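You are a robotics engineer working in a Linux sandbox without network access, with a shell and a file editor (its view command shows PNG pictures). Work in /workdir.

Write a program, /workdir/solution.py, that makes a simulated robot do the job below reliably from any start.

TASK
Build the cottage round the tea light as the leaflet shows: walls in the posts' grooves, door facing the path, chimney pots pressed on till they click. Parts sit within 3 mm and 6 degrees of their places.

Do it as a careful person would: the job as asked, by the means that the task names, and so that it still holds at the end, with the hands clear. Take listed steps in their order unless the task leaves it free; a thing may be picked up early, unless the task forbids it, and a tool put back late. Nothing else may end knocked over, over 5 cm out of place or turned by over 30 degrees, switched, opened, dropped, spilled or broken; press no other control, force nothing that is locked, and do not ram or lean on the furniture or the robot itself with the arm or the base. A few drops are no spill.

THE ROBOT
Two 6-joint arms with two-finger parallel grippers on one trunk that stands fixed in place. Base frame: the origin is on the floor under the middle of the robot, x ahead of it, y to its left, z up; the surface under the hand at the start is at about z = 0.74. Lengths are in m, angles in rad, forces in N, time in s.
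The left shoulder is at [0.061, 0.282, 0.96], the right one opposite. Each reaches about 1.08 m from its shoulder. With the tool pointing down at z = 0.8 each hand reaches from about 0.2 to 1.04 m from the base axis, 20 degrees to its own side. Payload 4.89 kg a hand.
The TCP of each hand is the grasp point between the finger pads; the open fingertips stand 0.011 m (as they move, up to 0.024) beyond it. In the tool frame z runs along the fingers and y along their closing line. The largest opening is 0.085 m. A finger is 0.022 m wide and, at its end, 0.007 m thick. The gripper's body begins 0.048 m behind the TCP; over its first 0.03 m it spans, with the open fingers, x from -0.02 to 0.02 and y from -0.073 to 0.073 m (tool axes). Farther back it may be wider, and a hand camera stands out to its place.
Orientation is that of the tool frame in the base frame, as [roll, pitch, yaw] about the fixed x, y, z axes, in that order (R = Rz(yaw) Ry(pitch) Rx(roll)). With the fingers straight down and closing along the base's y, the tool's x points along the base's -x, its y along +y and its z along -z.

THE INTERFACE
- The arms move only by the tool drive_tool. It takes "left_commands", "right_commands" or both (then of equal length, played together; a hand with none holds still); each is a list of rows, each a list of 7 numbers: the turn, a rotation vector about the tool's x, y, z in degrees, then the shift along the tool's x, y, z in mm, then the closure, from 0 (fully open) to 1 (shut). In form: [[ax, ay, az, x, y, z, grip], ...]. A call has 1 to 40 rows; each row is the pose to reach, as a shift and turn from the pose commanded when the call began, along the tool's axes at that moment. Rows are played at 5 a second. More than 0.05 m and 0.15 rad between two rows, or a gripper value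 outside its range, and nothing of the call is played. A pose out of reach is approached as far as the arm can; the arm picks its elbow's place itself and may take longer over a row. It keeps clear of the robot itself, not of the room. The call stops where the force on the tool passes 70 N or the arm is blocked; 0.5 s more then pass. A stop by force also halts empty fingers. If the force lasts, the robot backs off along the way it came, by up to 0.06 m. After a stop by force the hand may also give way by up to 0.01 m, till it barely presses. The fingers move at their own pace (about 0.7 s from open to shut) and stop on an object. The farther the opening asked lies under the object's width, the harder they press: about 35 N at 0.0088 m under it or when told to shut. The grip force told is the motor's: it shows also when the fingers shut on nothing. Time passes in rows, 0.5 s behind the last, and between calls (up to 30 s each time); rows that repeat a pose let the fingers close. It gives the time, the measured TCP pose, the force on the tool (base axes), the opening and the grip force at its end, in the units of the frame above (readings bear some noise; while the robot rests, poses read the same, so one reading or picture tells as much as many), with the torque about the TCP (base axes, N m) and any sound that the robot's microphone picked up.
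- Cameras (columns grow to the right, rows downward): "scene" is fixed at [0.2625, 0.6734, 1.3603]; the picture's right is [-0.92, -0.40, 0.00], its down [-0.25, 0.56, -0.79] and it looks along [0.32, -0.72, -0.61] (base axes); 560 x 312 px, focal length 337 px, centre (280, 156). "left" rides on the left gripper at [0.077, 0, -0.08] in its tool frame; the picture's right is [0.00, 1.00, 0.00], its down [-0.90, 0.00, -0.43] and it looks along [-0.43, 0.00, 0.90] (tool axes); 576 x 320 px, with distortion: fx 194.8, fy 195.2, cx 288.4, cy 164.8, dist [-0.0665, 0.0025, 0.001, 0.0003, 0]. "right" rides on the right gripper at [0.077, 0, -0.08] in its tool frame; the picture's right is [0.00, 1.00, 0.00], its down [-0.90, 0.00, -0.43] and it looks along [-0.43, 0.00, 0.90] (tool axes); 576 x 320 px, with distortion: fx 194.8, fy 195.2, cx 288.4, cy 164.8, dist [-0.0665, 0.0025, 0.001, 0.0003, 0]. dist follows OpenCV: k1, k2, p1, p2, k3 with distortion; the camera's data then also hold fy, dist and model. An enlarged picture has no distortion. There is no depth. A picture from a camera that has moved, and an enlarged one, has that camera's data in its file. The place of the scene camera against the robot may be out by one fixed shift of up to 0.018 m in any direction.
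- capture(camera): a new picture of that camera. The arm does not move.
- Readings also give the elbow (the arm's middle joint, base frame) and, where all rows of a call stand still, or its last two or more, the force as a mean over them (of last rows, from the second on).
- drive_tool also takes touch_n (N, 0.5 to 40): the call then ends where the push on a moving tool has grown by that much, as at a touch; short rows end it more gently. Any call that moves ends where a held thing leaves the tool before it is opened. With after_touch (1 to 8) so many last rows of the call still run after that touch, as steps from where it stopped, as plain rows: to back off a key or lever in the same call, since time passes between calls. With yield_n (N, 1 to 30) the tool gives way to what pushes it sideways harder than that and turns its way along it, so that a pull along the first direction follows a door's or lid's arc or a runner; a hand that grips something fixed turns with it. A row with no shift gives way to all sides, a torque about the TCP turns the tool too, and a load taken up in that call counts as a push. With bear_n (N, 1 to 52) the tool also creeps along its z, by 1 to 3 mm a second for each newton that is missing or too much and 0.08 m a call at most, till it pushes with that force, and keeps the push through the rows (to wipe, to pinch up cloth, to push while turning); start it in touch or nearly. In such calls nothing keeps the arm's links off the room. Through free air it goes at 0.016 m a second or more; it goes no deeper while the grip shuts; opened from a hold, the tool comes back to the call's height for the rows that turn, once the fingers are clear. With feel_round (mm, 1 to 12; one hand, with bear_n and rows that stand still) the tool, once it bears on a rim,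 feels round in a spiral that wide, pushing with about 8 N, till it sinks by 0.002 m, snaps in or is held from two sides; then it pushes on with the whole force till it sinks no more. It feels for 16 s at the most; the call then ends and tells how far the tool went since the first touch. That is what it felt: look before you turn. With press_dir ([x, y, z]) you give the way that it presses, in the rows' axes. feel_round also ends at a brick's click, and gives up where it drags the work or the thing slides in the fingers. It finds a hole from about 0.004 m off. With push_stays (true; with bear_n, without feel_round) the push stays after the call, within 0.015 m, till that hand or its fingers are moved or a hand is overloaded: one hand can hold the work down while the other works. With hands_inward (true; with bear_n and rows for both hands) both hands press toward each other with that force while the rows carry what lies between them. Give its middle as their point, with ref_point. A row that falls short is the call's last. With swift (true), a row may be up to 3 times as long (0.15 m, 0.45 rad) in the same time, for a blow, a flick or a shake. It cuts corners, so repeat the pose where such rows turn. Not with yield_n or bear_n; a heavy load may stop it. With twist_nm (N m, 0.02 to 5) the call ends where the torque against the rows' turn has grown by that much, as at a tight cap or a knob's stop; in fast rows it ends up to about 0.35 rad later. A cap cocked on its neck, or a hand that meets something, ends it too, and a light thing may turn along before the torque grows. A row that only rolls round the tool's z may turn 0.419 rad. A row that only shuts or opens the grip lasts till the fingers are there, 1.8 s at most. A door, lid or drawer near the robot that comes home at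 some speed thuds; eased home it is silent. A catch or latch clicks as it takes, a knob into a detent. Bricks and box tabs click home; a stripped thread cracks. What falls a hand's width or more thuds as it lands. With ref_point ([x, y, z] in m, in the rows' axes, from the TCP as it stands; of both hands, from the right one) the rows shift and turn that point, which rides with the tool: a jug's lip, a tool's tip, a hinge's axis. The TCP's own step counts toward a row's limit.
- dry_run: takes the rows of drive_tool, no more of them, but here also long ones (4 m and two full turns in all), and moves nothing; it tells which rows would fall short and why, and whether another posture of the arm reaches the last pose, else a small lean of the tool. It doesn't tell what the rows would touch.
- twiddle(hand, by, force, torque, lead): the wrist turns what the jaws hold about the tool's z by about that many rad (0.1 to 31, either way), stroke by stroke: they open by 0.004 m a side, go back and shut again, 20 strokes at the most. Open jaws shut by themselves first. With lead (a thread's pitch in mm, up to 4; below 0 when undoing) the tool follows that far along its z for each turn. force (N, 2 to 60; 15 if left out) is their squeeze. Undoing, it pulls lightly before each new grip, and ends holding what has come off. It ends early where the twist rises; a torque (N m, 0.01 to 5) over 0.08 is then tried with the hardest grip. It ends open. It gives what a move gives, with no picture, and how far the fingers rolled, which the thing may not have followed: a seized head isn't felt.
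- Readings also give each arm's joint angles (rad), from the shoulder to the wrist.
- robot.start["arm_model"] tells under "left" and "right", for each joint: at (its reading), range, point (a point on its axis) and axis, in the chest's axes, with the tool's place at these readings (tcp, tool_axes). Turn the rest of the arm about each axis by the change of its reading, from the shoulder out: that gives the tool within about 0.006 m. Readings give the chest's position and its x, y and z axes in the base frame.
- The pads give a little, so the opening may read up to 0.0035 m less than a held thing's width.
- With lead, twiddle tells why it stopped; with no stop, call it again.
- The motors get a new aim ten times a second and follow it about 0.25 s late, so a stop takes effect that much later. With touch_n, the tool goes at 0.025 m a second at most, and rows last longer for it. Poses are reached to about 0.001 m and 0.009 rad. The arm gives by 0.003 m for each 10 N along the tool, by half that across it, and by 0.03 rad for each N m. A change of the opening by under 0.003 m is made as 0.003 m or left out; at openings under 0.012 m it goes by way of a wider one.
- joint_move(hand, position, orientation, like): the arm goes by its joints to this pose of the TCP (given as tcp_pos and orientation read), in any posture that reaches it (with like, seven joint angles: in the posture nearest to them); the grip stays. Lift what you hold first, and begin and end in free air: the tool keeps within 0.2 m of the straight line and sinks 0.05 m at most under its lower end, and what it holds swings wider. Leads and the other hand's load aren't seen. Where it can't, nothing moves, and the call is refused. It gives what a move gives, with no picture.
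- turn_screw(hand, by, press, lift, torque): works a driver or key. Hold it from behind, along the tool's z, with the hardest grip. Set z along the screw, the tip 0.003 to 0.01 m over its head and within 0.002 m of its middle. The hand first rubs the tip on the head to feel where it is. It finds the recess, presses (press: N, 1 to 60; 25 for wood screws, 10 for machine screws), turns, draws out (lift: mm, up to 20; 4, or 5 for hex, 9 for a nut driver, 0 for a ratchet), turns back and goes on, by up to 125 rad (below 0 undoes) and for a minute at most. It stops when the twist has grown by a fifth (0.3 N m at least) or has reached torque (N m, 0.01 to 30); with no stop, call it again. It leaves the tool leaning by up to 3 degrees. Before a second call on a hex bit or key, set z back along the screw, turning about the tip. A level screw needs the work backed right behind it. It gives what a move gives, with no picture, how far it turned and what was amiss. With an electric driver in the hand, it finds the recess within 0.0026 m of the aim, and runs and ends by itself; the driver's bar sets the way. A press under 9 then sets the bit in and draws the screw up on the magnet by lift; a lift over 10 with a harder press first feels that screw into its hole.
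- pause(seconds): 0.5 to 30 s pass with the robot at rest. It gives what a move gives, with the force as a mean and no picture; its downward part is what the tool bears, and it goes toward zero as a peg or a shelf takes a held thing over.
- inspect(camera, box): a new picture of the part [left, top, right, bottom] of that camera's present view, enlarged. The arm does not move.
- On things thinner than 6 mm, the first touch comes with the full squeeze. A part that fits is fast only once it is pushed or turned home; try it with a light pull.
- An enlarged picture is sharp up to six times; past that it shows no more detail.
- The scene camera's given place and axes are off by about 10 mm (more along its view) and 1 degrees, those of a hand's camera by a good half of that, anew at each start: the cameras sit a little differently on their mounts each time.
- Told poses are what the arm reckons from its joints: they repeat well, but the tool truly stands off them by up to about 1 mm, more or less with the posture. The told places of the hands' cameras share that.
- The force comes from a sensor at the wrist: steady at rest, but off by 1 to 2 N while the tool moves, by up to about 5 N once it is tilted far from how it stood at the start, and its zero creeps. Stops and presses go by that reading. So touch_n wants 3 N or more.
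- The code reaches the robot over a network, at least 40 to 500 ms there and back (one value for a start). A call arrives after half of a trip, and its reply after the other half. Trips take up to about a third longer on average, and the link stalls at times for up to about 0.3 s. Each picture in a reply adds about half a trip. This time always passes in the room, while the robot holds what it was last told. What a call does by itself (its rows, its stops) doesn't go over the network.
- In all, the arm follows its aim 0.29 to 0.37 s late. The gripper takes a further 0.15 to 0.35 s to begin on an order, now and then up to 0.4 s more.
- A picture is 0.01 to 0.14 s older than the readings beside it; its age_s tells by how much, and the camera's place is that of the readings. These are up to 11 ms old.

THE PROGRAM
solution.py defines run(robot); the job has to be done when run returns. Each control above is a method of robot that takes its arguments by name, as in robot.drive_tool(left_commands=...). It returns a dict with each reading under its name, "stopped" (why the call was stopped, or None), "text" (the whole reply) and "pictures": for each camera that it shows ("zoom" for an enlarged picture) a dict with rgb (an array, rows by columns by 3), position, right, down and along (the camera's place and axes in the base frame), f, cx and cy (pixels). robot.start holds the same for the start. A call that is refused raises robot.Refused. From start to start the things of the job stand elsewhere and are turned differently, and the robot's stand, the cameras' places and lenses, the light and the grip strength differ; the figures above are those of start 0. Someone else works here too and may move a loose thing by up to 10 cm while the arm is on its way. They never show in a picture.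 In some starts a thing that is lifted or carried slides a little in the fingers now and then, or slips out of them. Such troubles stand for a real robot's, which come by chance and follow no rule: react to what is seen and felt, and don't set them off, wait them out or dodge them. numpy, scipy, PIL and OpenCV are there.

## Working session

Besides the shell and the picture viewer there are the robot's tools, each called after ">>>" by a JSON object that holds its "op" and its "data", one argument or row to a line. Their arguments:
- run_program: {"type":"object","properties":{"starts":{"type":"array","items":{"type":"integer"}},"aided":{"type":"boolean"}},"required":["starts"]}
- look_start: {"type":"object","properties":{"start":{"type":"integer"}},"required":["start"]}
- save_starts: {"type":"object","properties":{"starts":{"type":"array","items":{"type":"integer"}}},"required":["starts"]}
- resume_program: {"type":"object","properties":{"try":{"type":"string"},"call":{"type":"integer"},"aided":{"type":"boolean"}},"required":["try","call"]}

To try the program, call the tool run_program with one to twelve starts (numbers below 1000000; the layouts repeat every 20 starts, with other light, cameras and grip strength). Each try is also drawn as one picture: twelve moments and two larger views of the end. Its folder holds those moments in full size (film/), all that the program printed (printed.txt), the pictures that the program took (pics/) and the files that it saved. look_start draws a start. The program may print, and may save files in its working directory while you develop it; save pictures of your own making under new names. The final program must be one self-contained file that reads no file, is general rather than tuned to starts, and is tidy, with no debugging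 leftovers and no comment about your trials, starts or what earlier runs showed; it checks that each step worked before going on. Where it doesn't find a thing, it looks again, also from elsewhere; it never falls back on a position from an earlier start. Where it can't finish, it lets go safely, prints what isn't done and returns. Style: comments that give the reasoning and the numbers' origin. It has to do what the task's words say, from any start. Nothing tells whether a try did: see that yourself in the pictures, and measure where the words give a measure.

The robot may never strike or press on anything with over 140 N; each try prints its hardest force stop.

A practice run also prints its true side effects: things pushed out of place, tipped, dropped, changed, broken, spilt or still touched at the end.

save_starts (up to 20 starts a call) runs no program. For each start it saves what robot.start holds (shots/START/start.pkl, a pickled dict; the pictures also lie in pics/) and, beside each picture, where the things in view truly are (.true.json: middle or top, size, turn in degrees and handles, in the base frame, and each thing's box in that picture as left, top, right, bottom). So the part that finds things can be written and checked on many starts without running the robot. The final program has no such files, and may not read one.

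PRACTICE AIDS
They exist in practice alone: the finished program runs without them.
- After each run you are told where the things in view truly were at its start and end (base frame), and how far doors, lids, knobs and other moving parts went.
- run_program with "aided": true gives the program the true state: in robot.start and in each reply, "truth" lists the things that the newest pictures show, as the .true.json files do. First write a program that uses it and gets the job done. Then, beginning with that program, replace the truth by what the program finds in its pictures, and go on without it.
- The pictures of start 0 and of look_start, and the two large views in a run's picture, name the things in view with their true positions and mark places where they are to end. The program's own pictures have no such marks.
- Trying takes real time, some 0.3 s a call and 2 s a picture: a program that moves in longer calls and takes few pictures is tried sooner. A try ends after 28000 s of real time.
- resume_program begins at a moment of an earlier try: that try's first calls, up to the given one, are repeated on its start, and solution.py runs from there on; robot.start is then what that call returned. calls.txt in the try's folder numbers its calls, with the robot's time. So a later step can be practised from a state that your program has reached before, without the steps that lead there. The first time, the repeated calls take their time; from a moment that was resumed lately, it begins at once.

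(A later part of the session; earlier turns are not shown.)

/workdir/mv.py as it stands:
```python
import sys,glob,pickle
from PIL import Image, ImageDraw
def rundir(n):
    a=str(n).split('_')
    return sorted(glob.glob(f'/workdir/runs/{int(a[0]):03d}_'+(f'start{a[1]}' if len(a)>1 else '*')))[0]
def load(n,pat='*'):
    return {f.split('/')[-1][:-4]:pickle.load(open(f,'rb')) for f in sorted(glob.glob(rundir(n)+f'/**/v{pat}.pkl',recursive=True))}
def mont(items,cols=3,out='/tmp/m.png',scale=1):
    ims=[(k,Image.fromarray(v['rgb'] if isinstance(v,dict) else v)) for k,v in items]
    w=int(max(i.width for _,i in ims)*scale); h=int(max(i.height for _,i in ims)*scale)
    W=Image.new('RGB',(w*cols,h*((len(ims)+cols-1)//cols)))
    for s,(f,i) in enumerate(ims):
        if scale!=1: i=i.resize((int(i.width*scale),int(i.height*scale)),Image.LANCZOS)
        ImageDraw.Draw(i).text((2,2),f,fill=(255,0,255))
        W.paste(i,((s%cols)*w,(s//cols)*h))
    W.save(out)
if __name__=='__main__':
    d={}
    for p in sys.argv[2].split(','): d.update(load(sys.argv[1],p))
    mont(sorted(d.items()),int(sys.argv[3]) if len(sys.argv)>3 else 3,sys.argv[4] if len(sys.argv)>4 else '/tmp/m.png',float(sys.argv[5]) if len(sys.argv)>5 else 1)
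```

```bash
cd /workdir && ls -la . src && cat src/a_geometry.py
```

```text
.:
total 96
drwxr-xr-x  7 agent agent 4096 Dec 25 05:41 .
drwxr-xr-x 22 root  root  4096 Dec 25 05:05 ..
-rw-r--r--  1 agent agent 1612 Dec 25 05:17 cal0.py
-rw-r--r--  1 agent agent  176 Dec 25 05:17 cal_s0_right.npy
-rw-r--r--  1 agent agent  770 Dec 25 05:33 dev.py
-rw-r--r--  1 agent agent 3283 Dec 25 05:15 lib0.py
-rw-r--r--  1 agent agent 1676 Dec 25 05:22 meas.py
-rw-r--r--  1 agent agent  956 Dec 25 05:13 mont.py
-rw-r--r--  1 agent agent  278 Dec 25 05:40 mount_s0_right.pkl
-rw-r--r--  1 agent agent 1142 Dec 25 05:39 mv.py
-rw-r--r--  1 agent agent 2199 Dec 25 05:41 off.py
drwxr-xr-x  2 agent agent 4096 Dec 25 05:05 pics
-rw-r--r--  1 agent agent 2238 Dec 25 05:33 prog.py
drwxr-xr-x 15 agent agent 4096 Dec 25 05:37 runs
drwxr-xr-x 22 agent agent 4096 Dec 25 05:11 shots
-rw-r--r--  1 agent agent 6302 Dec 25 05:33 solution.py
drwxr-xr-x  2 agent agent 4096 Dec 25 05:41 src
drwxr-xr-x  3 agent agent 4096 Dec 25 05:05 start0
-rw-r--r--  1 agent agent  448 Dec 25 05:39 t1.py
-rw-r--r--  1 agent agent 2415 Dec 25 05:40 t2.py
-rw-r--r--  1 agent agent  876 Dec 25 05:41 t3.py
-rw-r--r--  1 agent agent  862 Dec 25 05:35 tools.py

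src:
total 40
drwxr-xr-x 2 agent agent  4096 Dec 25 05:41 .
drwxr-xr-x 7 agent agent  4096 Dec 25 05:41 ..
-rw-r--r-- 1 agent agent  7569 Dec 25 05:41 a_geometry.py
-rw-r--r-- 1 agent agent  4347 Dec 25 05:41 b_kit.py
-rw-r--r-- 1 agent agent 14428 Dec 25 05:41 c_vision.py
import functools
import itertools

import cv2
import numpy as np
from scipy import ndimage
from scipy.optimize import least_squares
from scipy.spatial import ConvexHull
from scipy.spatial.transform import Rotation

MM = 0.001
UP = np.array([0.0, 0.0, 1.0])


class Trouble(Exception):
    """A step did not work out; the text says what was seen or felt."""


# ---------------------------------------------------------------- poses (4 x 4 matrices, metres)

def pose(rot=np.eye(3), at=(0, 0, 0)):
    t = np.eye(4)
    t[:3, :3], t[:3, 3] = rot, at
    return t


def shift(x=0.0, y=0.0, z=0.0):
    return pose(at=(x, y, z))


def rot_of(vector):
    return cv2.Rodrigues(np.array(vector, float))[0]


def vector_of(rot):
    return Rotation.from_matrix(rot[:3, :3]).as_rotvec()


def turn(axis, degrees):
    return pose(rot_of(np.eye(3)["xyz".index(axis)] * np.radians(degrees)))


def inverse(t):
    return pose(t[:3, :3].T, -t[:3, :3].T @ t[:3, 3])


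def carry(t, points):
    return np.asarray(points) @ t[:3, :3].T + t[:3, 3]


def nudged(t, x, pivot):
    """t shifted by x[:3] and turned by the rotation vector x[3:] about the point pivot."""
    rot = rot_of(x[3:6])
    return pose(rot, pivot + x[:3] - rot @ pivot) @ t


def unit(v):
    return v / np.maximum(np.linalg.norm(v, axis=-1, keepdims=True), 1e-12)


def angle_between(a, b):
    return np.degrees(np.arccos(np.clip(unit(a) @ unit(b), -1, 1)))


def rot_onto(a, b):
    """The shortest rotation that takes direction a to direction b."""
    axis = np.cross(a, b)
    if np.linalg.norm(axis) < 1e-9:
        axis = np.cross(a, [0.6, 0.8, 0.0])
    return rot_of(unit(axis) * np.radians(angle_between(a, b)))


def heading(t):
    return np.degrees(np.arctan2(t[1, 0], t[0, 0]))


def wrapped(degrees):
    return (degrees + 180.0) % 360.0 - 180.0


# ---------------------------------------------------------------- shapes

class Solid:
    """A convex body, as corners and as bounding planes."""

    def __init__(self, corners_mm):
        self.corners = np.array(corners_mm, float) * MM
        planes = np.unique(ConvexHull(self.corners).equations.round(7), axis=0)
        self.normals, self.offsets = planes[:, :3], planes[:, 3]
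        self.middle = (self.corners.min(0) + self.corners.max(0)) / 2
        self.radius = np.linalg.norm(self.corners - self.middle, axis=1).max()

    def distance(self, points):
        """Distance to the farthest plane: never more than the true one, negative inside."""
        return (points @ self.normals.T + self.offsets).max(1)

    def hides(self, points, eye, margin):
        """Which sight lines from eye to the points pass through the body, grown by margin."""
        start = self.normals @ eye + self.offsets - margin
        slope = (points - eye) @ self.normals.T
        slope[np.abs(slope) < 1e-12] = 1e-12
        cut = -start / slope
        enter = np.where(slope < 0, cut, 0.0).max(1)
        leave = np.where(slope > 0, cut, 1.0).min(1)
        return np.maximum(enter, 0.0) < np.minimum(leave, 1.0)

    def skin(self, spacing):
        """Points all over the surface, at most spacing apart."""
        found = []
        for a, b, c in self.corners[ConvexHull(self.corners).simplices]:
            n = int(np.ceil(max(np.linalg.norm(e) for e in (b - a, c - a, c - b)) / spacing))
            i, j = np.tril_indices(n + 1)
            found.append(a + np.outer(i - j, b - a) / n + np.outer(j, c - a) / n)
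        points = np.vstack([self.corners] + found)
        _, first = np.unique(np.round(points / (0.7 * spacing)), axis=0, return_index=True)
        return points[np.union1d(first, np.arange(len(self.corners)))]


def box(xs, ys, zs):
    return Solid(list(itertools.product(xs, ys, zs)))


def drum(*profile, at=(0, 0)):
    """A convex turned body from (radius, height) pairs in mm."""
    a = np.arange(20) * np.pi / 10
    return Solid([(at[0] + r * c, at[1] + r * s, z)
                  for r, z in profile for c, s in zip(np.cos(a), np.sin(a))])


def loop(outline, z):
    """The edges of a level polygon."""
    return [((*a, z), (*b, z)) for a, b in zip(outline, outline[1:] + outline[:1])]


def oblong(half_x, half_y, x=0.0, y=0.0):
    return [(x + i * half_x, y + j * half_y) for i, j in ((-1, -1), (1, -1), (1, 1), (-1, 1))]


def prism(outline, low, high):
    return loop(outline, low) + loop(outline, high) + [((*p, low), (*p, high)) for p in outline]


class Shape:
    """A rigid thing: convex solids for collisions and hiding, and the edges that a camera sees.

    Edges are straight lines, circles (x, y, radius, z) and the outlines of cone pieces
    (x, y, radius, z, radius, z), all in mm in the thing's own frame.
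    """

    def __init__(self, solids, lines=(), circles=(), cones=()):
        self.solids = solids
        self.lines = np.array(lines, float).reshape(-1, 2, 3) * MM
        self.circles = np.array(circles, float).reshape(-1, 4) * MM
        self.cones = np.array(cones, float).reshape(-1, 6) * MM
        self.corners = np.vstack([s.corners for s in solids])
        self.middle = (self.corners.min(0) + self.corners.max(0)) / 2
        self.radius = np.linalg.norm(self.corners - self.middle, axis=1).max()
        self._skin = None

    @property
    def skin(self):
        if self._skin is None:
            self._skin = np.vstack([s.skin(6 * MM) for s in self.solids])
        return self._skin

    def hides(self, points, eye, margin):
        hidden = np.zeros(len(points), bool)
        rays = unit(points - eye)
        for solid in self.solids:
            near = np.linalg.norm(np.cross(rays, solid.middle - eye), axis=1) < solid.radius + margin
            if near.any():
                hidden[near] |= solid.hides(points[near], eye, margin)
        return hidden

    def edge_points(self, eye, spacing):
        """Points along the edges that show from eye, and the edges' directions there."""
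        lines = list(self.lines)
        for x, y, r0, z0, r1, z1 in self.cones:
            # The outline runs where the cone's normal is square to the sight line.
            reach = np.hypot(eye[0] - x, eye[1] - y)
            cosine = (r0 + (r1 - r0) * (eye[2] - z0) / (z1 - z0)) / max(reach, 1e-9)
            for side in (-1, 1) if abs(cosine) < 1 else ():
                a = np.arctan2(eye[1] - y, eye[0] - x) + side * np.arccos(cosine)
                lines.append(np.array([(x + r * np.cos(a), y + r * np.sin(a), z)
                                       for r, z in ((r0, z0), (r1, z1))]))
        points, along = [], []
        for a, b in lines:
            n = max(1, round(np.linalg.norm(b - a) / spacing))
            points.append(a + np.outer((np.arange(n) + 0.5) / n, b - a))
            along.append(np.tile(unit(b - a), (n, 1)))
        for x, y, r, z in self.circles:
            a = np.linspace(0, 2 * np.pi, max(8, round(2 * np.pi * r / spacing)), endpoint=False)
            points.append(np.c_[x + r * np.cos(a), y + r * np.sin(a), np.full(len(a), z)])
            along.append(np.c_[-np.sin(a), np.cos(a), np.zeros(len(a))])
        points, along = np.vstack(points), np.vstack(along)
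        shown = ~self.hides(points, eye, -0.12 * MM)
        return points[shown], along[shown]


def turned(profile, circles=()):
    """A turned part from its outline, (radius, height) pairs from the foot up."""
    pieces = [(a, b) for a, b in zip(profile, profile[1:]) if b[1] > a[1]]
    return Shape([drum(a, b) for a, b in pieces],
                 circles=[(0, 0, r, z) for r, z in circles],
                 cones=[(0, 0, *a, *b) for a, b in pieces])
```

```bash
cd /workdir && cat src/b_kit.py src/c_vision.py
```

```text
# ---------------------------------------------------------------- the kit and the hand
# All sizes are in mm and were measured on the parts with the hand cameras. Every part has its
# origin in the middle of the face that it rests on in the cottage, with z up.

# The base: origin in the middle of its top, the path runs out towards -x.
BASE_HIGH = 15
BOARD_HIGH = 11
HOUSE_X = 26
SOCKETS = [(HOUSE_X + 38 * i, 46 * j) for i in (1, -1) for j in (1, -1)]
TREE_SOCKET = (-68, -46)
# The sockets' dark mouths lie 1.2 mm down, under a chamfer.
BASE = Shape([box((-91.7, 91.7), (-71.7, 71.7), (-BASE_HIGH, -1.5))],
             lines=loop(oblong(91.7, 71.7), 0) + loop(oblong(4.35, 4.35, *TREE_SOCKET), -1.2)
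             + [e for x, y in SOCKETS for e in loop(oblong(5.25, 5.25, x, y), -1.2)])

# A post has grooves in its +x and +y faces and a square peg under its shoulder.
GROOVE = 2.65
POST_HIGH = 76
POST_OUTLINE = [(-9, -9), (9, -9), (9, -GROOVE), (4, -GROOVE), (4, GROOVE), (9, GROOVE), (9, 9),
                (GROOVE, 9), (GROOVE, 4), (-GROOVE, 4), (-GROOVE, 9), (-9, 9)]
POST = Shape([box(xs, ys, (0, POST_HIGH)) for xs, ys in
              (((-9, 4), (-9, 4)), ((-9, 9), (-9, -GROOVE)), ((-9, -GROOVE), (-9, 9)),
               ((GROOVE, 9), (GROOVE, 9)))] + [box((-5, 5), (-5, 5), (-10, 0))],
             lines=prism(POST_OUTLINE, 0, POST_HIGH))

# Walls run along their x.
WALL_HIGH = 74
LONG_WALL, SHORT_WALL = (Shape([box((-h, h), (-2, 2), (0, WALL_HIGH))],
                               lines=prism(oblong(h, 2), 0, WALL_HIGH)) for h in (41, 33))

# The roof: ridge along x. Its frame hangs 7 mm down round the posts; origin on the ceiling.
RIDGE_TOP = 57
STUD_X = 43
ROOF = Shape([box((-53.5, 53.5), (-61.5, 61.5), (-7, 3)),
              Solid([(x, s * y, z) for x in (-57, 57) for s in (-1, 1)
                     for y, z in ((65, 4), (64, 2.5), (7, 43))]),
              box((-57, 57), (-7, 7), (42, RIDGE_TOP))]
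             + [drum((3, RIDGE_TOP), (3, 62), (1.3, 66), at=(x, 0)) for x in (-STUD_X, STUD_X)],
             lines=loop(oblong(57, 7), RIDGE_TOP) + loop(oblong(53.5, 61.5), -7)
             + [((x, s * 7, 43), (x, s * 7, RIDGE_TOP)) for x in (-57, 57) for s in (-1, 1)]
             + [((-57, s * 7, 43), (57, s * 7, 43)) for s in (-1, 1)]
             + [((x, s * 7, 43), (x, s * 61, 6.7)) for x in (-57, 57) for s in (-1, 1)],
             circles=[(x, 0, 3, RIDGE_TOP) for x in (-STUD_X, STUD_X)],
             cones=[(x, 0, 3, RIDGE_TOP, 3, 62) for x in (-STUD_X, STUD_X)])

POT_HIGH = 22
POT = turned([(8.5, 0), (8.5, 18), (9, 18), (9, POT_HIGH)],
             circles=[(8.5, 0), (3.2, 0), (9, 18), (9, POT_HIGH), (6, POT_HIGH)])
LIGHT = turned([(18.5, 0), (18.5, 18), (2.5, 18), (4.7, 25), (3.4, 31), (0.7, 37)],
               circles=[(18.5, 0), (18.5, 18)])
TREE = turned([(4, -10), (4, 0), (7.5, 0), (7.5, 8), (14, 8), (14, 20), (10, 30), (11.5, 30),
               (6, 44), (7.7, 44), (0.7, 60)], circles=[(7.5, 0), (14, 8)])


def finger_tip(gap):
    """How far the fingertips stand beyond the TCP: they swing on links 57 mm long."""
    return np.sqrt(0.057 ** 2 - (gap / 2 - 0.006) ** 2) - 0.0327


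def hand_shape(gap, in_view=False):
    """The hand in the tool frame with the fingers so far apart; or just what its camera sees."""
    return _hand_shape(round(gap / MM) / 2, in_view)


@functools.cache
def _hand_shape(half, in_view):
    tip = finger_tip(2 * half * MM) / MM
    solids = [box((-21, 21), (-41, 41), (-100, -46))]
    for s in (-1, 1):
        pad = [(x * w, s * y, z) for x in (-1, 1) for y in (half, half + 7)
               for w, z in ((6.5, tip), (9.8, tip - 1.5), (11, tip - 5), (11, tip - 38))]
        links = [(x, s * y, z) for x in (-19, 19) for y, z in
                 ((half + 2, tip - 42), (half + 14, tip - 37), (half + 34, tip - 44),
                  (half + 37, tip - 54), (64 + half / 4, -95), (10, -95))]
        back = box((-8, 8), (s * (half + 7), s * (half + 14)), (tip - 42, tip - 6))
        solids += [Solid(pad), Solid(links), back]
    if not in_view:
        camera = [(x, y, z) for y in (-22, 22) for x, z in
                  ((62, -91), (82, -80), (98, -112), (80, -121), (38, -130), (38, -118))]
        solids += [drum((39, -240), (39, -94)), box((-58, -28), (-19, 19), (-129, -80)),
                   Solid(camera)]
    return Shape(solids)


# ---------------------------------------------------------------- pictures

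# Where the hand camera is meant to sit in the tool frame: columns right, down, along.
MOUNT = pose(np.array([[0, -0.902, -0.4317], [1, 0, 0], [0, -0.4317, 0.902]]), (0.077, 0, -0.08))


class View:
    """An undistorted picture of a hand camera, with what stood in front of the camera."""

    def __init__(self, picture, arm, gap):
        self.rgb = picture["rgb"].astype(np.float32)
        self.smooth = cv2.GaussianBlur(self.rgb, (0, 0), 0.7)
        self.size = np.array(self.rgb.shape[1::-1])
        self.f = picture["f"]
        self.centre = np.array([picture["cx"], picture["cy"]]) - 0.5  # as array indices
        axes = np.c_[picture["right"], picture["down"], picture["along"]]
        self.told = pose(Rotation.from_matrix(axes).as_matrix(), picture["position"])
        self.arm, self.gap = arm, gap
        self.tool = self.told @ inverse(arm.told_mount)

    @property
    def camera(self):
        return self.tool @ self.arm.mount

    def pixels(self, in_camera):
        return self.centre + self.f * in_camera[..., :2] / np.maximum(in_camera[..., 2:], 1e-3)

    def project(self, points):
        return self.pixels(carry(inverse(self.camera), points))

    def ray(self, pixel):
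        return unit(self.camera[:3, :3] @ np.r_[(np.asarray(pixel) - self.centre) / self.f, 1.0])

    def at_height(self, pixel, z):
        eye, ray = self.camera[:3, 3], self.ray(pixel)
        return eye + ray * (z - eye[2]) / min(ray[2], -0.05)

    def inside(self, pixels, border=0):
        return ((pixels >= border) & (pixels <= self.size - 1 - border)).all(-1)

    def sample(self, image, pixels):
        grid = pixels.astype(np.float32)
        return cv2.remap(image, grid[..., 0], grid[..., 1], cv2.INTER_LINEAR,
                         borderMode=cv2.BORDER_REPLICATE)

    def outline(self, solids, t):
        """The picture's pixels that the solids cover when they stand at t."""
        mask = np.zeros(self.rgb.shape[:2], np.uint8)
        seen = inverse(self.camera) @ t
        for solid in solids:
            corners = carry(seen, solid.corners)
            corners = corners[corners[:, 2] > 5 * MM]
            if len(corners) > 2:
                hull = cv2.convexHull(np.round(self.pixels(corners) * 4).astype(np.int32))
                cv2.fillConvexPoly(mask, hull, 1, shift=2)
        return mask.astype(bool)

    def fingers(self):
        return self.outline(hand_shape(self.gap, True).solids, self.tool)


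# ---------------------------------------------------------------- fitting a shape to edges

STEP = 0.5  # px between samples across an edge
FAINT = 0.02  # relative change of colour per px that counts as half an edge; grain gives less


class Edges:
    """What one picture shows across each of a shape's edges, for one assumed pose."""

    def __init__(self, view, shape, seen, others, reach):
        eye = inverse(seen)[:3, 3]
        self.scale = view.f / np.linalg.norm(eye - shape.middle)  # px per m
        points, along = shape.edge_points(eye, max(5 / self.scale, shape.radius / 30))
        in_camera = carry(seen, points)
        pixels = view.pixels(in_camera)
        tangents = view.pixels(carry(seen, points + along * 0.1 * MM)) - pixels
        # An edge seen end-on has no direction in the picture.
        keep = view.inside(pixels, 3) & (np.linalg.norm(tangents, axis=1) > 0.02 * MM * self.scale)
        camera = view.camera
        for other, t in [(hand_shape(view.gap, True), view.tool)] + list(others):
            local = inverse(t) @ camera
            if keep.any():
                keep[keep] = ~other.hides(carry(local, in_camera[keep]), local[:3, 3], 0.3 * MM)
        self.view, self.points, self.pixels = view, points[keep], pixels[keep]
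        tangents = unit(tangents[keep])
        self.normals = tangents[:, ::-1] * (-1, 1)
        half = int(np.clip(reach * self.scale, 3, 60) / STEP)
        self.offsets = np.arange(-half, half + 1) * STEP
        self.slope = self.strength = np.zeros((0, len(self.offsets)))
        if keep.any():
            across = np.arange(-half - 1, half + 2) * STEP
            grid = self.pixels[:, None] + across[:, None] * self.normals[:, None]
            colours = sum(view.sample(view.smooth, grid + k * tangents[:, None])
                          for k in (-2, -1, 0, 1, 2)) / 5
            self.slope = np.linalg.norm(colours[:, 2:] - colours[:, :-2], axis=2) / (2 * STEP)
            contrast = self.slope / (np.linalg.norm(colours[:, 1:-1], axis=2) + 40)
            self.strength = contrast ** 2 / (contrast ** 2 + FAINT ** 2)

    def moved(self, seen):
        """How far the edges move across themselves (px) when the shape is seen so."""
        return ((self.view.pixels(carry(seen, self.points)) - self.pixels) * self.normals).sum(1)

    def peaks(self):
        """Strength at the sharpest point of each picture edge (else 0), and its exact offset."""
        g = np.pad(self.slope, ((0, 0), (1, 1)), constant_values=np.inf)
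        left, mid, right = g[:, :-2], g[:, 1:-1], g[:, 2:]
        # Sharpening rings an edge with weaker ones up to 3 px away.
        top = (mid >= left) & (mid > right) & (mid > 0.5 * ndimage.maximum_filter1d(mid, 13, axis=1))
        with np.errstate(all="ignore"):
            fine = np.where(top, 0.5 * (left - right) / (left - 2 * mid + right), 0.0)
        return np.where(top, self.strength, 0.0), self.offsets + STEP * fine


class Fit:
    """Result of fit(): the parameters, their standard errors, and the share of edge found."""

    def __init__(self, x, error, support, count):
        self.x, self.error, self.support, self.count = x, error, support, count


def fit(sights, spread, search=True, start=None):
    """Finds the parameters x, about 0 within spread, that lay shapes' edges on the pictures'.

    A sight is (view, shape, seen, others): seen(x) is the shape's pose in that camera's frame,
    others are (shape, pose) that may hide it. Parameters with spread 0 stay as they are.
    """
    spread = np.asarray(spread, float)
    free = np.flatnonzero(spread)
    x = np.zeros(len(spread)) if start is None else np.array(start, float)
    rng = np.random.default_rng(0)
    result = Fit(x, spread, 0.0, 0)

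    def linearise(width):
        rows = []
        for view, shape, seen, others in sights:
            here = seen(x)
            steps = [seen(x + 0.01 * spread * np.eye(len(x))[i]) for i in free]
            travel = np.sqrt(sum(((carry(s, shape.corners[::3]) - carry(here, shape.corners[::3]))
                                  ** 2).sum(1).max() for s in steps)) * 100
            edges = Edges(view, shape, here, others, width * travel)
            if len(edges.points):
                rows.append((edges, np.stack([edges.moved(s) for s in steps], 1) * 100))
        return rows

    # First a wide random search, narrowed round by round, so that no near edge misleads the fit.
    for width in (1.0, 0.35) if search else ():
        rows = linearise(2 * width)
        if not rows:
            return result
        best, cloud = np.zeros((1, len(free))), np.eye(len(free)) * width
        for blur in (0.2, 0.1, 0.05, 0.03):
            tries = np.vstack([best, best[rng.integers(len(best), size=1200)]
                               + rng.normal(size=(1200, len(free))) @ cloud])
            score = -0.004 * ((tries + x[free] / spread[free]) ** 2).sum(1)
            total = sum(len(edges.points) for edges, _ in rows)
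            for edges, jacobian in rows:
                soft = max(1.0, blur * width * np.median(np.linalg.norm(jacobian, axis=1))) / STEP
                strength = edges.peaks()[0]
                field = np.zeros_like(strength)
                for k in range(-int(2.5 * soft), int(2.5 * soft) + 1):
                    field = np.maximum(field, ndimage.shift(strength, (0, k), order=0)
                                       * np.exp(-0.5 * (k / soft) ** 2))
                at = np.rint(tries @ jacobian.T / STEP).astype(int) + field.shape[1] // 2
                at = np.clip(at, 0, field.shape[1] - 1)
                score += field[np.arange(len(field)), at].sum(1) / total
            best = tries[np.argsort(-score)[:25]]
            cloud = np.linalg.cholesky(0.25 * np.cov(best.T).reshape(len(free), -1)
                                       + (0.5 * blur * width) ** 2 * np.eye(len(free))).T
        x[free] += best[0] * spread[free]

    # Then least squares on the nearest edges, with the odd ones weighted down.
    for gate in (2.5, 1.5, 1.0):
        rows = linearise(0.0)
        if not rows:
            return result
        peaks = [edges.peaks() for edges, _ in rows]
        jacobian = np.vstack([j for _, j in rows])
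        step = np.zeros(len(free))
        for _ in range(6):
            miss, weight = [], []
            for (edges, j), (strength, offset) in zip(rows, peaks):
                off = offset - (j @ step)[:, None]
                liking = strength * np.exp(-0.5 * (off / gate) ** 2)
                pick = np.arange(len(off)), liking.argmax(1)
                miss.append(off[pick])
                weight.append(liking[pick])
            miss, weight = np.concatenate(miss), np.concatenate(weight)
            # Neighbouring points err alike, so a point counts as if good to 1 px only.
            normal = jacobian.T @ (jacobian * weight[:, None]) + np.eye(len(free))
            step += np.linalg.solve(normal, jacobian.T @ (weight * miss) - step - x[free] / spread[free])
        x[free] += step * spread[free]
        error = np.zeros(len(x))
        error[free] = np.sqrt(np.diag(np.linalg.inv(normal))) * spread[free]
        result = Fit(x, error, weight.mean(), len(weight))
    return result


def fit_pose(views, shape, guess, spread, others=(), held=False, search=True):
    """Refines a pose; spread is 3 shifts (mm) and 3 turns (degrees) about the shape's middle.

    The pose and the spread are in the base frame, or in the tool frame for a held part.
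    """
    pivot = carry(guess, shape.middle)
    spread = np.r_[np.array(spread[:3]) * MM, np.radians(spread[3:])]
    sights = []
    for view in views:
        frame = inverse(view.arm.mount if held else view.camera)
        sights.append((view, shape, lambda x, frame=frame: frame @ nudged(guess, x, pivot), others))
    result = fit(sights, spread, search)
    result.pose = nudged(guess, result.x, pivot)
    return result


# ---------------------------------------------------------------- the base, and the camera's mount

def blobs(mask, least):
    """The connected patches of a mask with at least so many pixels, largest first."""
    count, labels, stats, _ = cv2.connectedComponentsWithStats(mask.astype(np.uint8))
    order = sorted(range(1, count), key=lambda i: -stats[i, cv2.CC_STAT_AREA])
    return [labels == i for i in order if stats[i, cv2.CC_STAT_AREA] >= least]


def centroid(mask):
    return np.argwhere(mask).mean(0)[::-1]


def lawns(view):
    """Green patches with their holes filled. Warm light leaves no other thing's green over red."""
    r, g, b = np.moveaxis(view.smooth, 2, 0)
    green = ndimage.binary_opening((g > r * 1.02) & (g > b * 1.2) & (g > 25), iterations=1)
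    return [ndimage.binary_fill_holes(m) for m in blobs(green, 300)]


def spot_base(view, table_z):
    """The base's rough pose from one picture, or None: a green oblong of its size with a path."""
    z = table_z + (BOARD_HIGH + BASE_HIGH) * MM
    for lawn in lawns(view):
        rim = max(cv2.findContours(lawn.astype(np.uint8), cv2.RETR_EXTERNAL, cv2.CHAIN_APPROX_NONE)[0],
                  key=len)[:, 0]
        ground = np.array([view.at_height(p, z)[:2] for p in rim], np.float32)
        middle, sides, angle = cv2.minAreaRect(ground / np.float32(MM))
        if abs(max(sides) - 187) > 22 or abs(min(sides) - 147) > 20:
            continue
        whole = cv2.fillConvexPoly(np.zeros(lawn.shape, np.uint8), cv2.convexHull(rim), 1)
        blue = view.smooth[..., 2]
        stones = ndimage.binary_erosion(whole, iterations=2) & (blue > 1.7 * np.median(blue[lawn]))
        if stones.sum() < 0.01 * lawn.sum():
            continue
        t = shift(*np.array(middle) * MM, z) @ turn("z", angle + 90 * (sides[1] > sides[0]))
        path = carry(inverse(t), view.at_height(centroid(stones), z))
        return t if path[0] < 0 else t @ turn("z", 180)
    return None


def calibrate(views, base):
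    """Finds how the camera truly sits on the hand, and the base's pose as this arm reckons it.

    The views show the base from differently turned and tilted hands. Only the true mount makes
    them all agree. The sockets' dark spots give the first answer and all edges the final one.
    """
    arm, pivot = views[0].arm, base[:3, 3]
    sockets = np.array([(x, y, -1.2) for x, y in SOCKETS + [TREE_SOCKET]]) * MM
    pairs = []
    for view in views:
        seen = np.zeros(view.rgb.shape[:2], bool)
        for lawn in lawns(view)[:1]:
            green = view.smooth[..., 1]
            seen = ndimage.binary_erosion(lawn, iterations=3) & (green < 0.68 * np.median(green[lawn]))
        for spot in blobs(seen & ~view.fingers(), 15):
            on_base = carry(inverse(base), view.at_height(centroid(spot), pivot[2]))
            miss = np.linalg.norm(sockets - on_base, axis=1)
            if miss.min() < 25 * MM:
                pairs.append((view, sockets[miss.argmin()], centroid(spot)))
    if len(pairs) < 3 * len(views):
        raise Trouble("too few of the base's sockets show")

    def seen(view, x):
        mount = arm.told_mount @ nudged(np.eye(4), x[:6], np.zeros(3))
        return inverse(view.tool @ mount) @ nudged(base, np.r_[x[6:9], 0, 0, x[9]], pivot)

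    # The mount is said to be off by some 6 mm and 0.6 degrees.
    spread = np.array([0.008] * 3 + [0.012] * 3 + [0.02, 0.02, 0.02, 0.1])
    rough = least_squares(
        lambda x: np.concatenate([v.pixels(carry(seen(v, x), p)) - q for v, p, q in pairs] + [x / spread]),
        np.zeros(10), loss="soft_l1", x_scale=spread)
    result = fit([(v, BASE, functools.partial(seen, v), []) for v in views], spread,
                 search=False, start=rough.x)
    if result.support < 0.6:
        raise Trouble("the pictures of the base do not agree")
    arm.mount = arm.told_mount @ nudged(np.eye(4), result.x[:6], np.zeros(3))
    return nudged(base, np.r_[result.x[6:9], 0, 0, result.x[9]], pivot)
```

```bash
cd /workdir && cat dev.py tools.py off.py lib0.py prog.py
```

```text
# ======== development hooks (never in the final program) ========
import pickle as _pk, time as _time, traceback as _tb
class Recorder:
    def __init__(s, robot):
        s._r = robot; s.start = robot.start; s.Refused = robot.Refused; s.log = []; s.truth = {}; s.n = 0
        s._note('start', {}, robot.start)
    def _note(s, name, kw, r):
        q = dict(r)
        if 'pictures' in q:
            q['pictures'] = {c: {**p, 'rgb': cv2.imencode('.png', p['rgb'])[1]} for c, p in r['pictures'].items()}
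        s.log.append((name, kw, q))
    def __getattr__(s, name):
        def call(**kw):
            r = getattr(s._r, name)(**kw); s.n += 1
            s._note(name, kw, r); return r
        return call
    def save(s): _pk.dump(s.log, open('log.pkl', 'wb'))
import glob,pickle,cv2,numpy as np,sys
from PIL import Image, ImageDraw
from mv import mont, rundir
def loadlog(n):
    log=pickle.load(open(rundir(n)+'/log.pkl','rb'))
    for name,kw,r in log:
        for p in r.get('pictures',{}).values(): p['rgb']=cv2.imdecode(p['rgb'],1)
    return log
def zooms(log):
    """(call index, hand, picture, gap, truth)"""
    out=[]; last=log[0][2]
    for i,(name,kw,r) in enumerate(log):
        if 'left_finger_gap' in r: last=r
        if name=='inspect' and kw['camera']!='scene': out.append((i,kw['camera'],r['pictures']['zoom'],last[kw['camera']+'_finger_gap'],r.get('truth')))
    return out
if __name__=='__main__':
    z=zooms(loadlog(sys.argv[1])); a,b=int(sys.argv[2]),int(sys.argv[3])
    mont([(str(i),p) for i,h,p,g,t in z if a<=i<=b],int(sys.argv[4]),'/tmp/m.png',float(sys.argv[5]) if len(sys.argv)>5 else 1)
"""offline helpers: loads src/*.py into this namespace"""
import glob,sys,time,pickle
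for f in sorted(glob.glob('/workdir/src/*.py')): exec(compile(open(f).read(),f,'exec'))
from tools import loadlog,zooms
from mv import mont,load
np.set_printoptions(suppress=True,precision=3,linewidth=160)
class FakeArm:
    def __init__(s): s.told_mount=pose(Rotation.from_matrix(MOUNT[:3,:3]).as_matrix(),MOUNT[:3,3]); s.mount=s.told_mount.copy()
def overlay(view,items,scale=2,crop=None):
    im=cv2.resize(view.rgb.astype(np.uint8),None,fx=scale,fy=scale,interpolation=cv2.INTER_CUBIC); allp=[]
    for shape,t in items:
        e=Edges(view,shape,inverse(view.camera)@t,[],0.0); allp.append(e.pixels)
        for p in e.pixels: 
            q=np.round((p+0.5)*scale-0.5).astype(int); im[q[1],q[0]]=(0,255,255); im[q[1]+1,q[0]]=(0,0,255)
    if crop:
        allp=np.vstack(allp); c=((allp.min(0)+allp.max(0))/2*scale).astype(int) if len(allp) else np.array(im.shape[1::-1])//2
        x0=int(np.clip(c[0]-crop[0]//2,0,max(0,im.shape[1]-crop[0]))); y0=int(np.clip(c[1]-crop[1]//2,0,max(0,im.shape[0]-crop[1])))
        im=im[y0:y0+crop[1],x0:x0+crop[0]]
    return im
def dataset(run):
    z=zooms(loadlog(run)); arms={'left':FakeArm(),'right':FakeArm()}
    views=[View(p,arms[h],g) for i,h,p,g,t in z]
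    seen={}
    for i,h,p,g,t in z:
        for q in t or []: seen[(q['name'],tuple(q['centre']))]=q
    post=sorted([t['centre'] for t in seen.values() if 'post' in t['name']])[0]
    return views,arms,list(seen.values()),np.array([post[0]+0.09,post[1]+0.14,0.766])
def calib(views,arm,B,shape=None,search=True):
    shape=shape or BASE; m0=arm.mount.copy(); T=shift(*B)
    sights=[(v,shape,lambda x,v=v:inverse(v.tool@m0@nudged(np.eye(4),x[:6],np.zeros(3)))@nudged(T,x[6:],B),[]) for v in views]
    r=fit(sights,[.005,.005,.005,.01,.01,.01,.001,.001,.002,0,0,.005],search)
    arm.mount=m0@nudged(np.eye(4),r.x[:6],np.zeros(3)); return r,nudged(T,r.x[6:],B)
DATA=['8_2','9_25','9_46','9_70','9_91','9_113','9_157']
def ready(run):
    views,arms,truth,B=dataset(run)
    T0=spot_base(views[0],0.74)
    TR=calibrate(views[1:5],T0); TL=calibrate(views[-8:-4],TR)
    return views,arms,truth,B,TR,TL,T0
import numpy as np, pickle
from scipy.spatial.transform import Rotation as Rot
from PIL import Image
def rpy(o): return Rot.from_euler('xyz',o).as_matrix()
DOWN=np.diag([-1.,1,-1])
def Rz(a): return Rot.from_euler('z',a,degrees=True).as_matrix()
def Ry(a): return Rot.from_euler('y',a,degrees=True).as_matrix()
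def Rx(a): return Rot.from_euler('x',a,degrees=True).as_matrix()
class Arm:
    def __init__(s,robot,name):
        s.robot=robot; s.name=name; s.last=robot.start
        s.p=np.array(robot.start[name+'_tcp_pos']); s.R=rpy(robot.start[name+'_orientation']); s.g=0
    def go(s,p=None,R=None,g=None,step=0.04,rstep=0.13,hold=0,**kw):
        p=s.p if p is None else np.array(p,float); R=s.R if R is None else R; g=s.g if g is None else g
        d=s.R.T@(p-s.p); rv=Rot.from_matrix(s.R.T@R).as_rotvec()
        n=max(1,int(np.ceil(max(np.linalg.norm(d)/step,np.linalg.norm(rv)/rstep))))
        rows=[list(np.degrees(rv)*k/n)+list(1000*d*k/n)+[g] for k in range(1,n+1)]
        rows+= [rows[-1]]*hold
        rows=[[float(x) for x in r] for r in rows]
        r=s.robot.drive_tool(**{s.name+'_commands':rows},**kw)
        s.last=r; s.g=g
        if r['stopped']:
            s.p=np.array(r[s.name+'_tcp_pos']); s.R=rpy(r[s.name+'_orientation'])
        else: s.p,s.R=p,R
        return r
CAM=np.array([0.077,0,-0.08]); CAM_AX=np.array([[0,1,0],[-0.902,0,-0.432],[-0.432,0,0.902]])
def proj(pic,P):
    d=np.atleast_2d(P)-pic['position']
    x=d@pic['right']/(d@pic['along']); y=d@pic['down']/(d@pic['along'])
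    if 'dist' in pic:
        k1,k2,p1,p2,k3=pic['dist']; r2=x*x+y*y; s=1+k1*r2+k2*r2*r2+k3*r2**3
        x,y=x*s+2*p1*x*y+p2*(r2+2*x*x), y*s+p1*(r2+2*y*y)+2*p2*x*y
    return np.c_[pic['cx']+pic['f']*x,pic['cy']+pic.get('fy',pic['f'])*y]
def zoom_at(robot,cam,pic,P,z=6):
    u,v=proj(pic,P)[0]; w,h=576/z/2,320/z/2
    u=np.clip(u,w,576-w); v=np.clip(v,h,320-h)
    return robot.inspect(camera=cam,box=[int(u-w),int(v-h),int(u+w),int(v+h)])['pictures']['zoom']
_n=[0]
def keep(pic,tag,arm=None):
    _n[0]+=1
    d=dict(pic)
    if arm is not None:
        d['tcp']=arm.last[arm.name+'_tcp_pos']; d['ori']=arm.last[arm.name+'_orientation']; d['gap']=arm.last[arm.name+'_finger_gap']
    pickle.dump(d,open(f'v{_n[0]:03d}_{tag}.pkl','wb'))
    return pic
def cam_pose(eye,target,yaw):
    """tool pose that puts the camera at eye looking at target; yaw = heading of picture's down direction"""
    a=np.array(target,float)-eye; a/=np.linalg.norm(a)
    h=Rz(yaw)@np.array([0,1.,0]); r=h-a*(a@h); r/=np.linalg.norm(r)
    d=np.cross(a,r)
    ax=np.array([[0,1,0],[-0.902,0,-0.4317],[-0.4317,0,0.902]])
    R=np.c_[r,d,a]@ax
    R=Rot.from_matrix(R).as_matrix()
    return np.array(eye)-R@CAM,R
def snap(robot,arm,tag,P=None,z=None):
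    pic=robot.capture(camera=arm.name)['pictures'][arm.name]
    keep(pic,tag,arm)
    if P is not None:
        for zz in np.atleast_1d(z):
            keep(zoom_at(robot,arm.name,pic,P,zz),tag+f'_z{zz}',arm)
    return pic
def info(r,h):
    print(r['t'],r['stopped'],r[h+'_tcp_pos'],r[h+'_orientation'],'F',r[h+'_wrist_force'],'T',r[h+'_wrist_torque'],'gap',r[h+'_finger_gap'],r[h+'_finger_force'], {k:v for k,v in r.items() if not k.startswith(('left','right','chest')) and k not in('text','t','stopped','pictures','truth')})
def run(robot0):
    import cv2
    robot=Recorder(robot0)
    try: collect(robot)
    finally: robot.save()
def collect(robot):
    T=robot.start['truth']; post=sorted([t['centre'] for t in T if 'post' in t['name']])[0]
    B=np.array([post[0]+0.09,post[1]+0.14,0.765])
    L=Arm(robot,'left'); R=Arm(robot,'right')
    def look(A,P,z):
        pic=dict(position=A.p+A.R@CAM,right=A.R@CAM_AX[0],down=A.R@CAM_AX[1],along=A.R@CAM_AX[2],f=194.8,cx=288.4,cy=164.8,dist=[-0.0665,0.0025,0,0,0])
        u,v=proj(pic,P)[0]; w,h=576/z/2,320/z/2
        u=np.clip(u,w,576-w); v=np.clip(v,h,320-h)
        return robot.inspect(camera=A.name,box=[int(u-w),int(v-h),int(u+w),int(v+h)])
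    def aim(A,P,yaw,tilt,dist,lean):
        # camera at dist from P, sight line leaning forward by lean deg
        Rm=Rz(yaw)@Ry(tilt)@DOWN
        eye=np.array(P)+dist*(Rz(yaw)@np.array([-np.sin(np.radians(lean)),0,np.cos(np.radians(lean))]))
        A.go(eye-Rm@CAM,Rm,hold=2)
    L.go([0.45,0.5,1.1])
    R.go([0.62,-0.12,1.12],DOWN,hold=2); r=look(R,[0.65,-0.12,0.75],1.0)
    truth=r['truth']
    def cal(A,s):
        for yaw,tilt,dist,lean in ((0,-25,0.25,42),(s*80,0,0.24,15),(-s*70,0,0.24,15),(0,20 if B[0]<0.75 else 0,0.27,15)):
            aim(A,B,yaw,tilt,dist,lean); look(A,B,1.25)
    cal(R,1)
    for P in (B+[-0.06,-0.26,0],B+[0.06,-0.26,0]):
        aim(R,P,0,0,0.36,12); look(R,P,1.25)
    seen={}
    for n,k,q in robot.log:
        for t in q.get('truth',[]): seen[(t['name'],tuple(t['centre']))]=t
    for t in seen.values():
        if any(w in t['name'] for w in ('pot','tree','tea')):
            z=4 if 'pot' in t['name'] else 2.6
            for yaw,lean in ((0,5),(0,35)):
                aim(R,t['centre'],yaw,0,0.225/np.cos(np.radians(lean)),lean); look(R,t['centre'],z)
    for x in (-0.06,0.055):
        P=B+[x,-0.14,0.07]; aim(R,P,0,0,0.17,15); look(R,P,1.9)
    R.go([0.45,-0.5,1.1],DOWN)
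    cal(L,-1)
    for x in (-0.07,0.08):
        P=B+[x,0.158,0.04]; aim(L,P,0,0,0.24,25); look(L,P,1.5)
    t=[t for t in seen.values() if 'roof' in t['name']] or [t for n,k,q in robot.log for t in q.get('truth',[]) if 'roof' in t['name']]
    for lean in (5,30):
        aim(L,t[0]['centre'],0,0,0.24,lean); look(L,t[0]['centre'],1.35)
```

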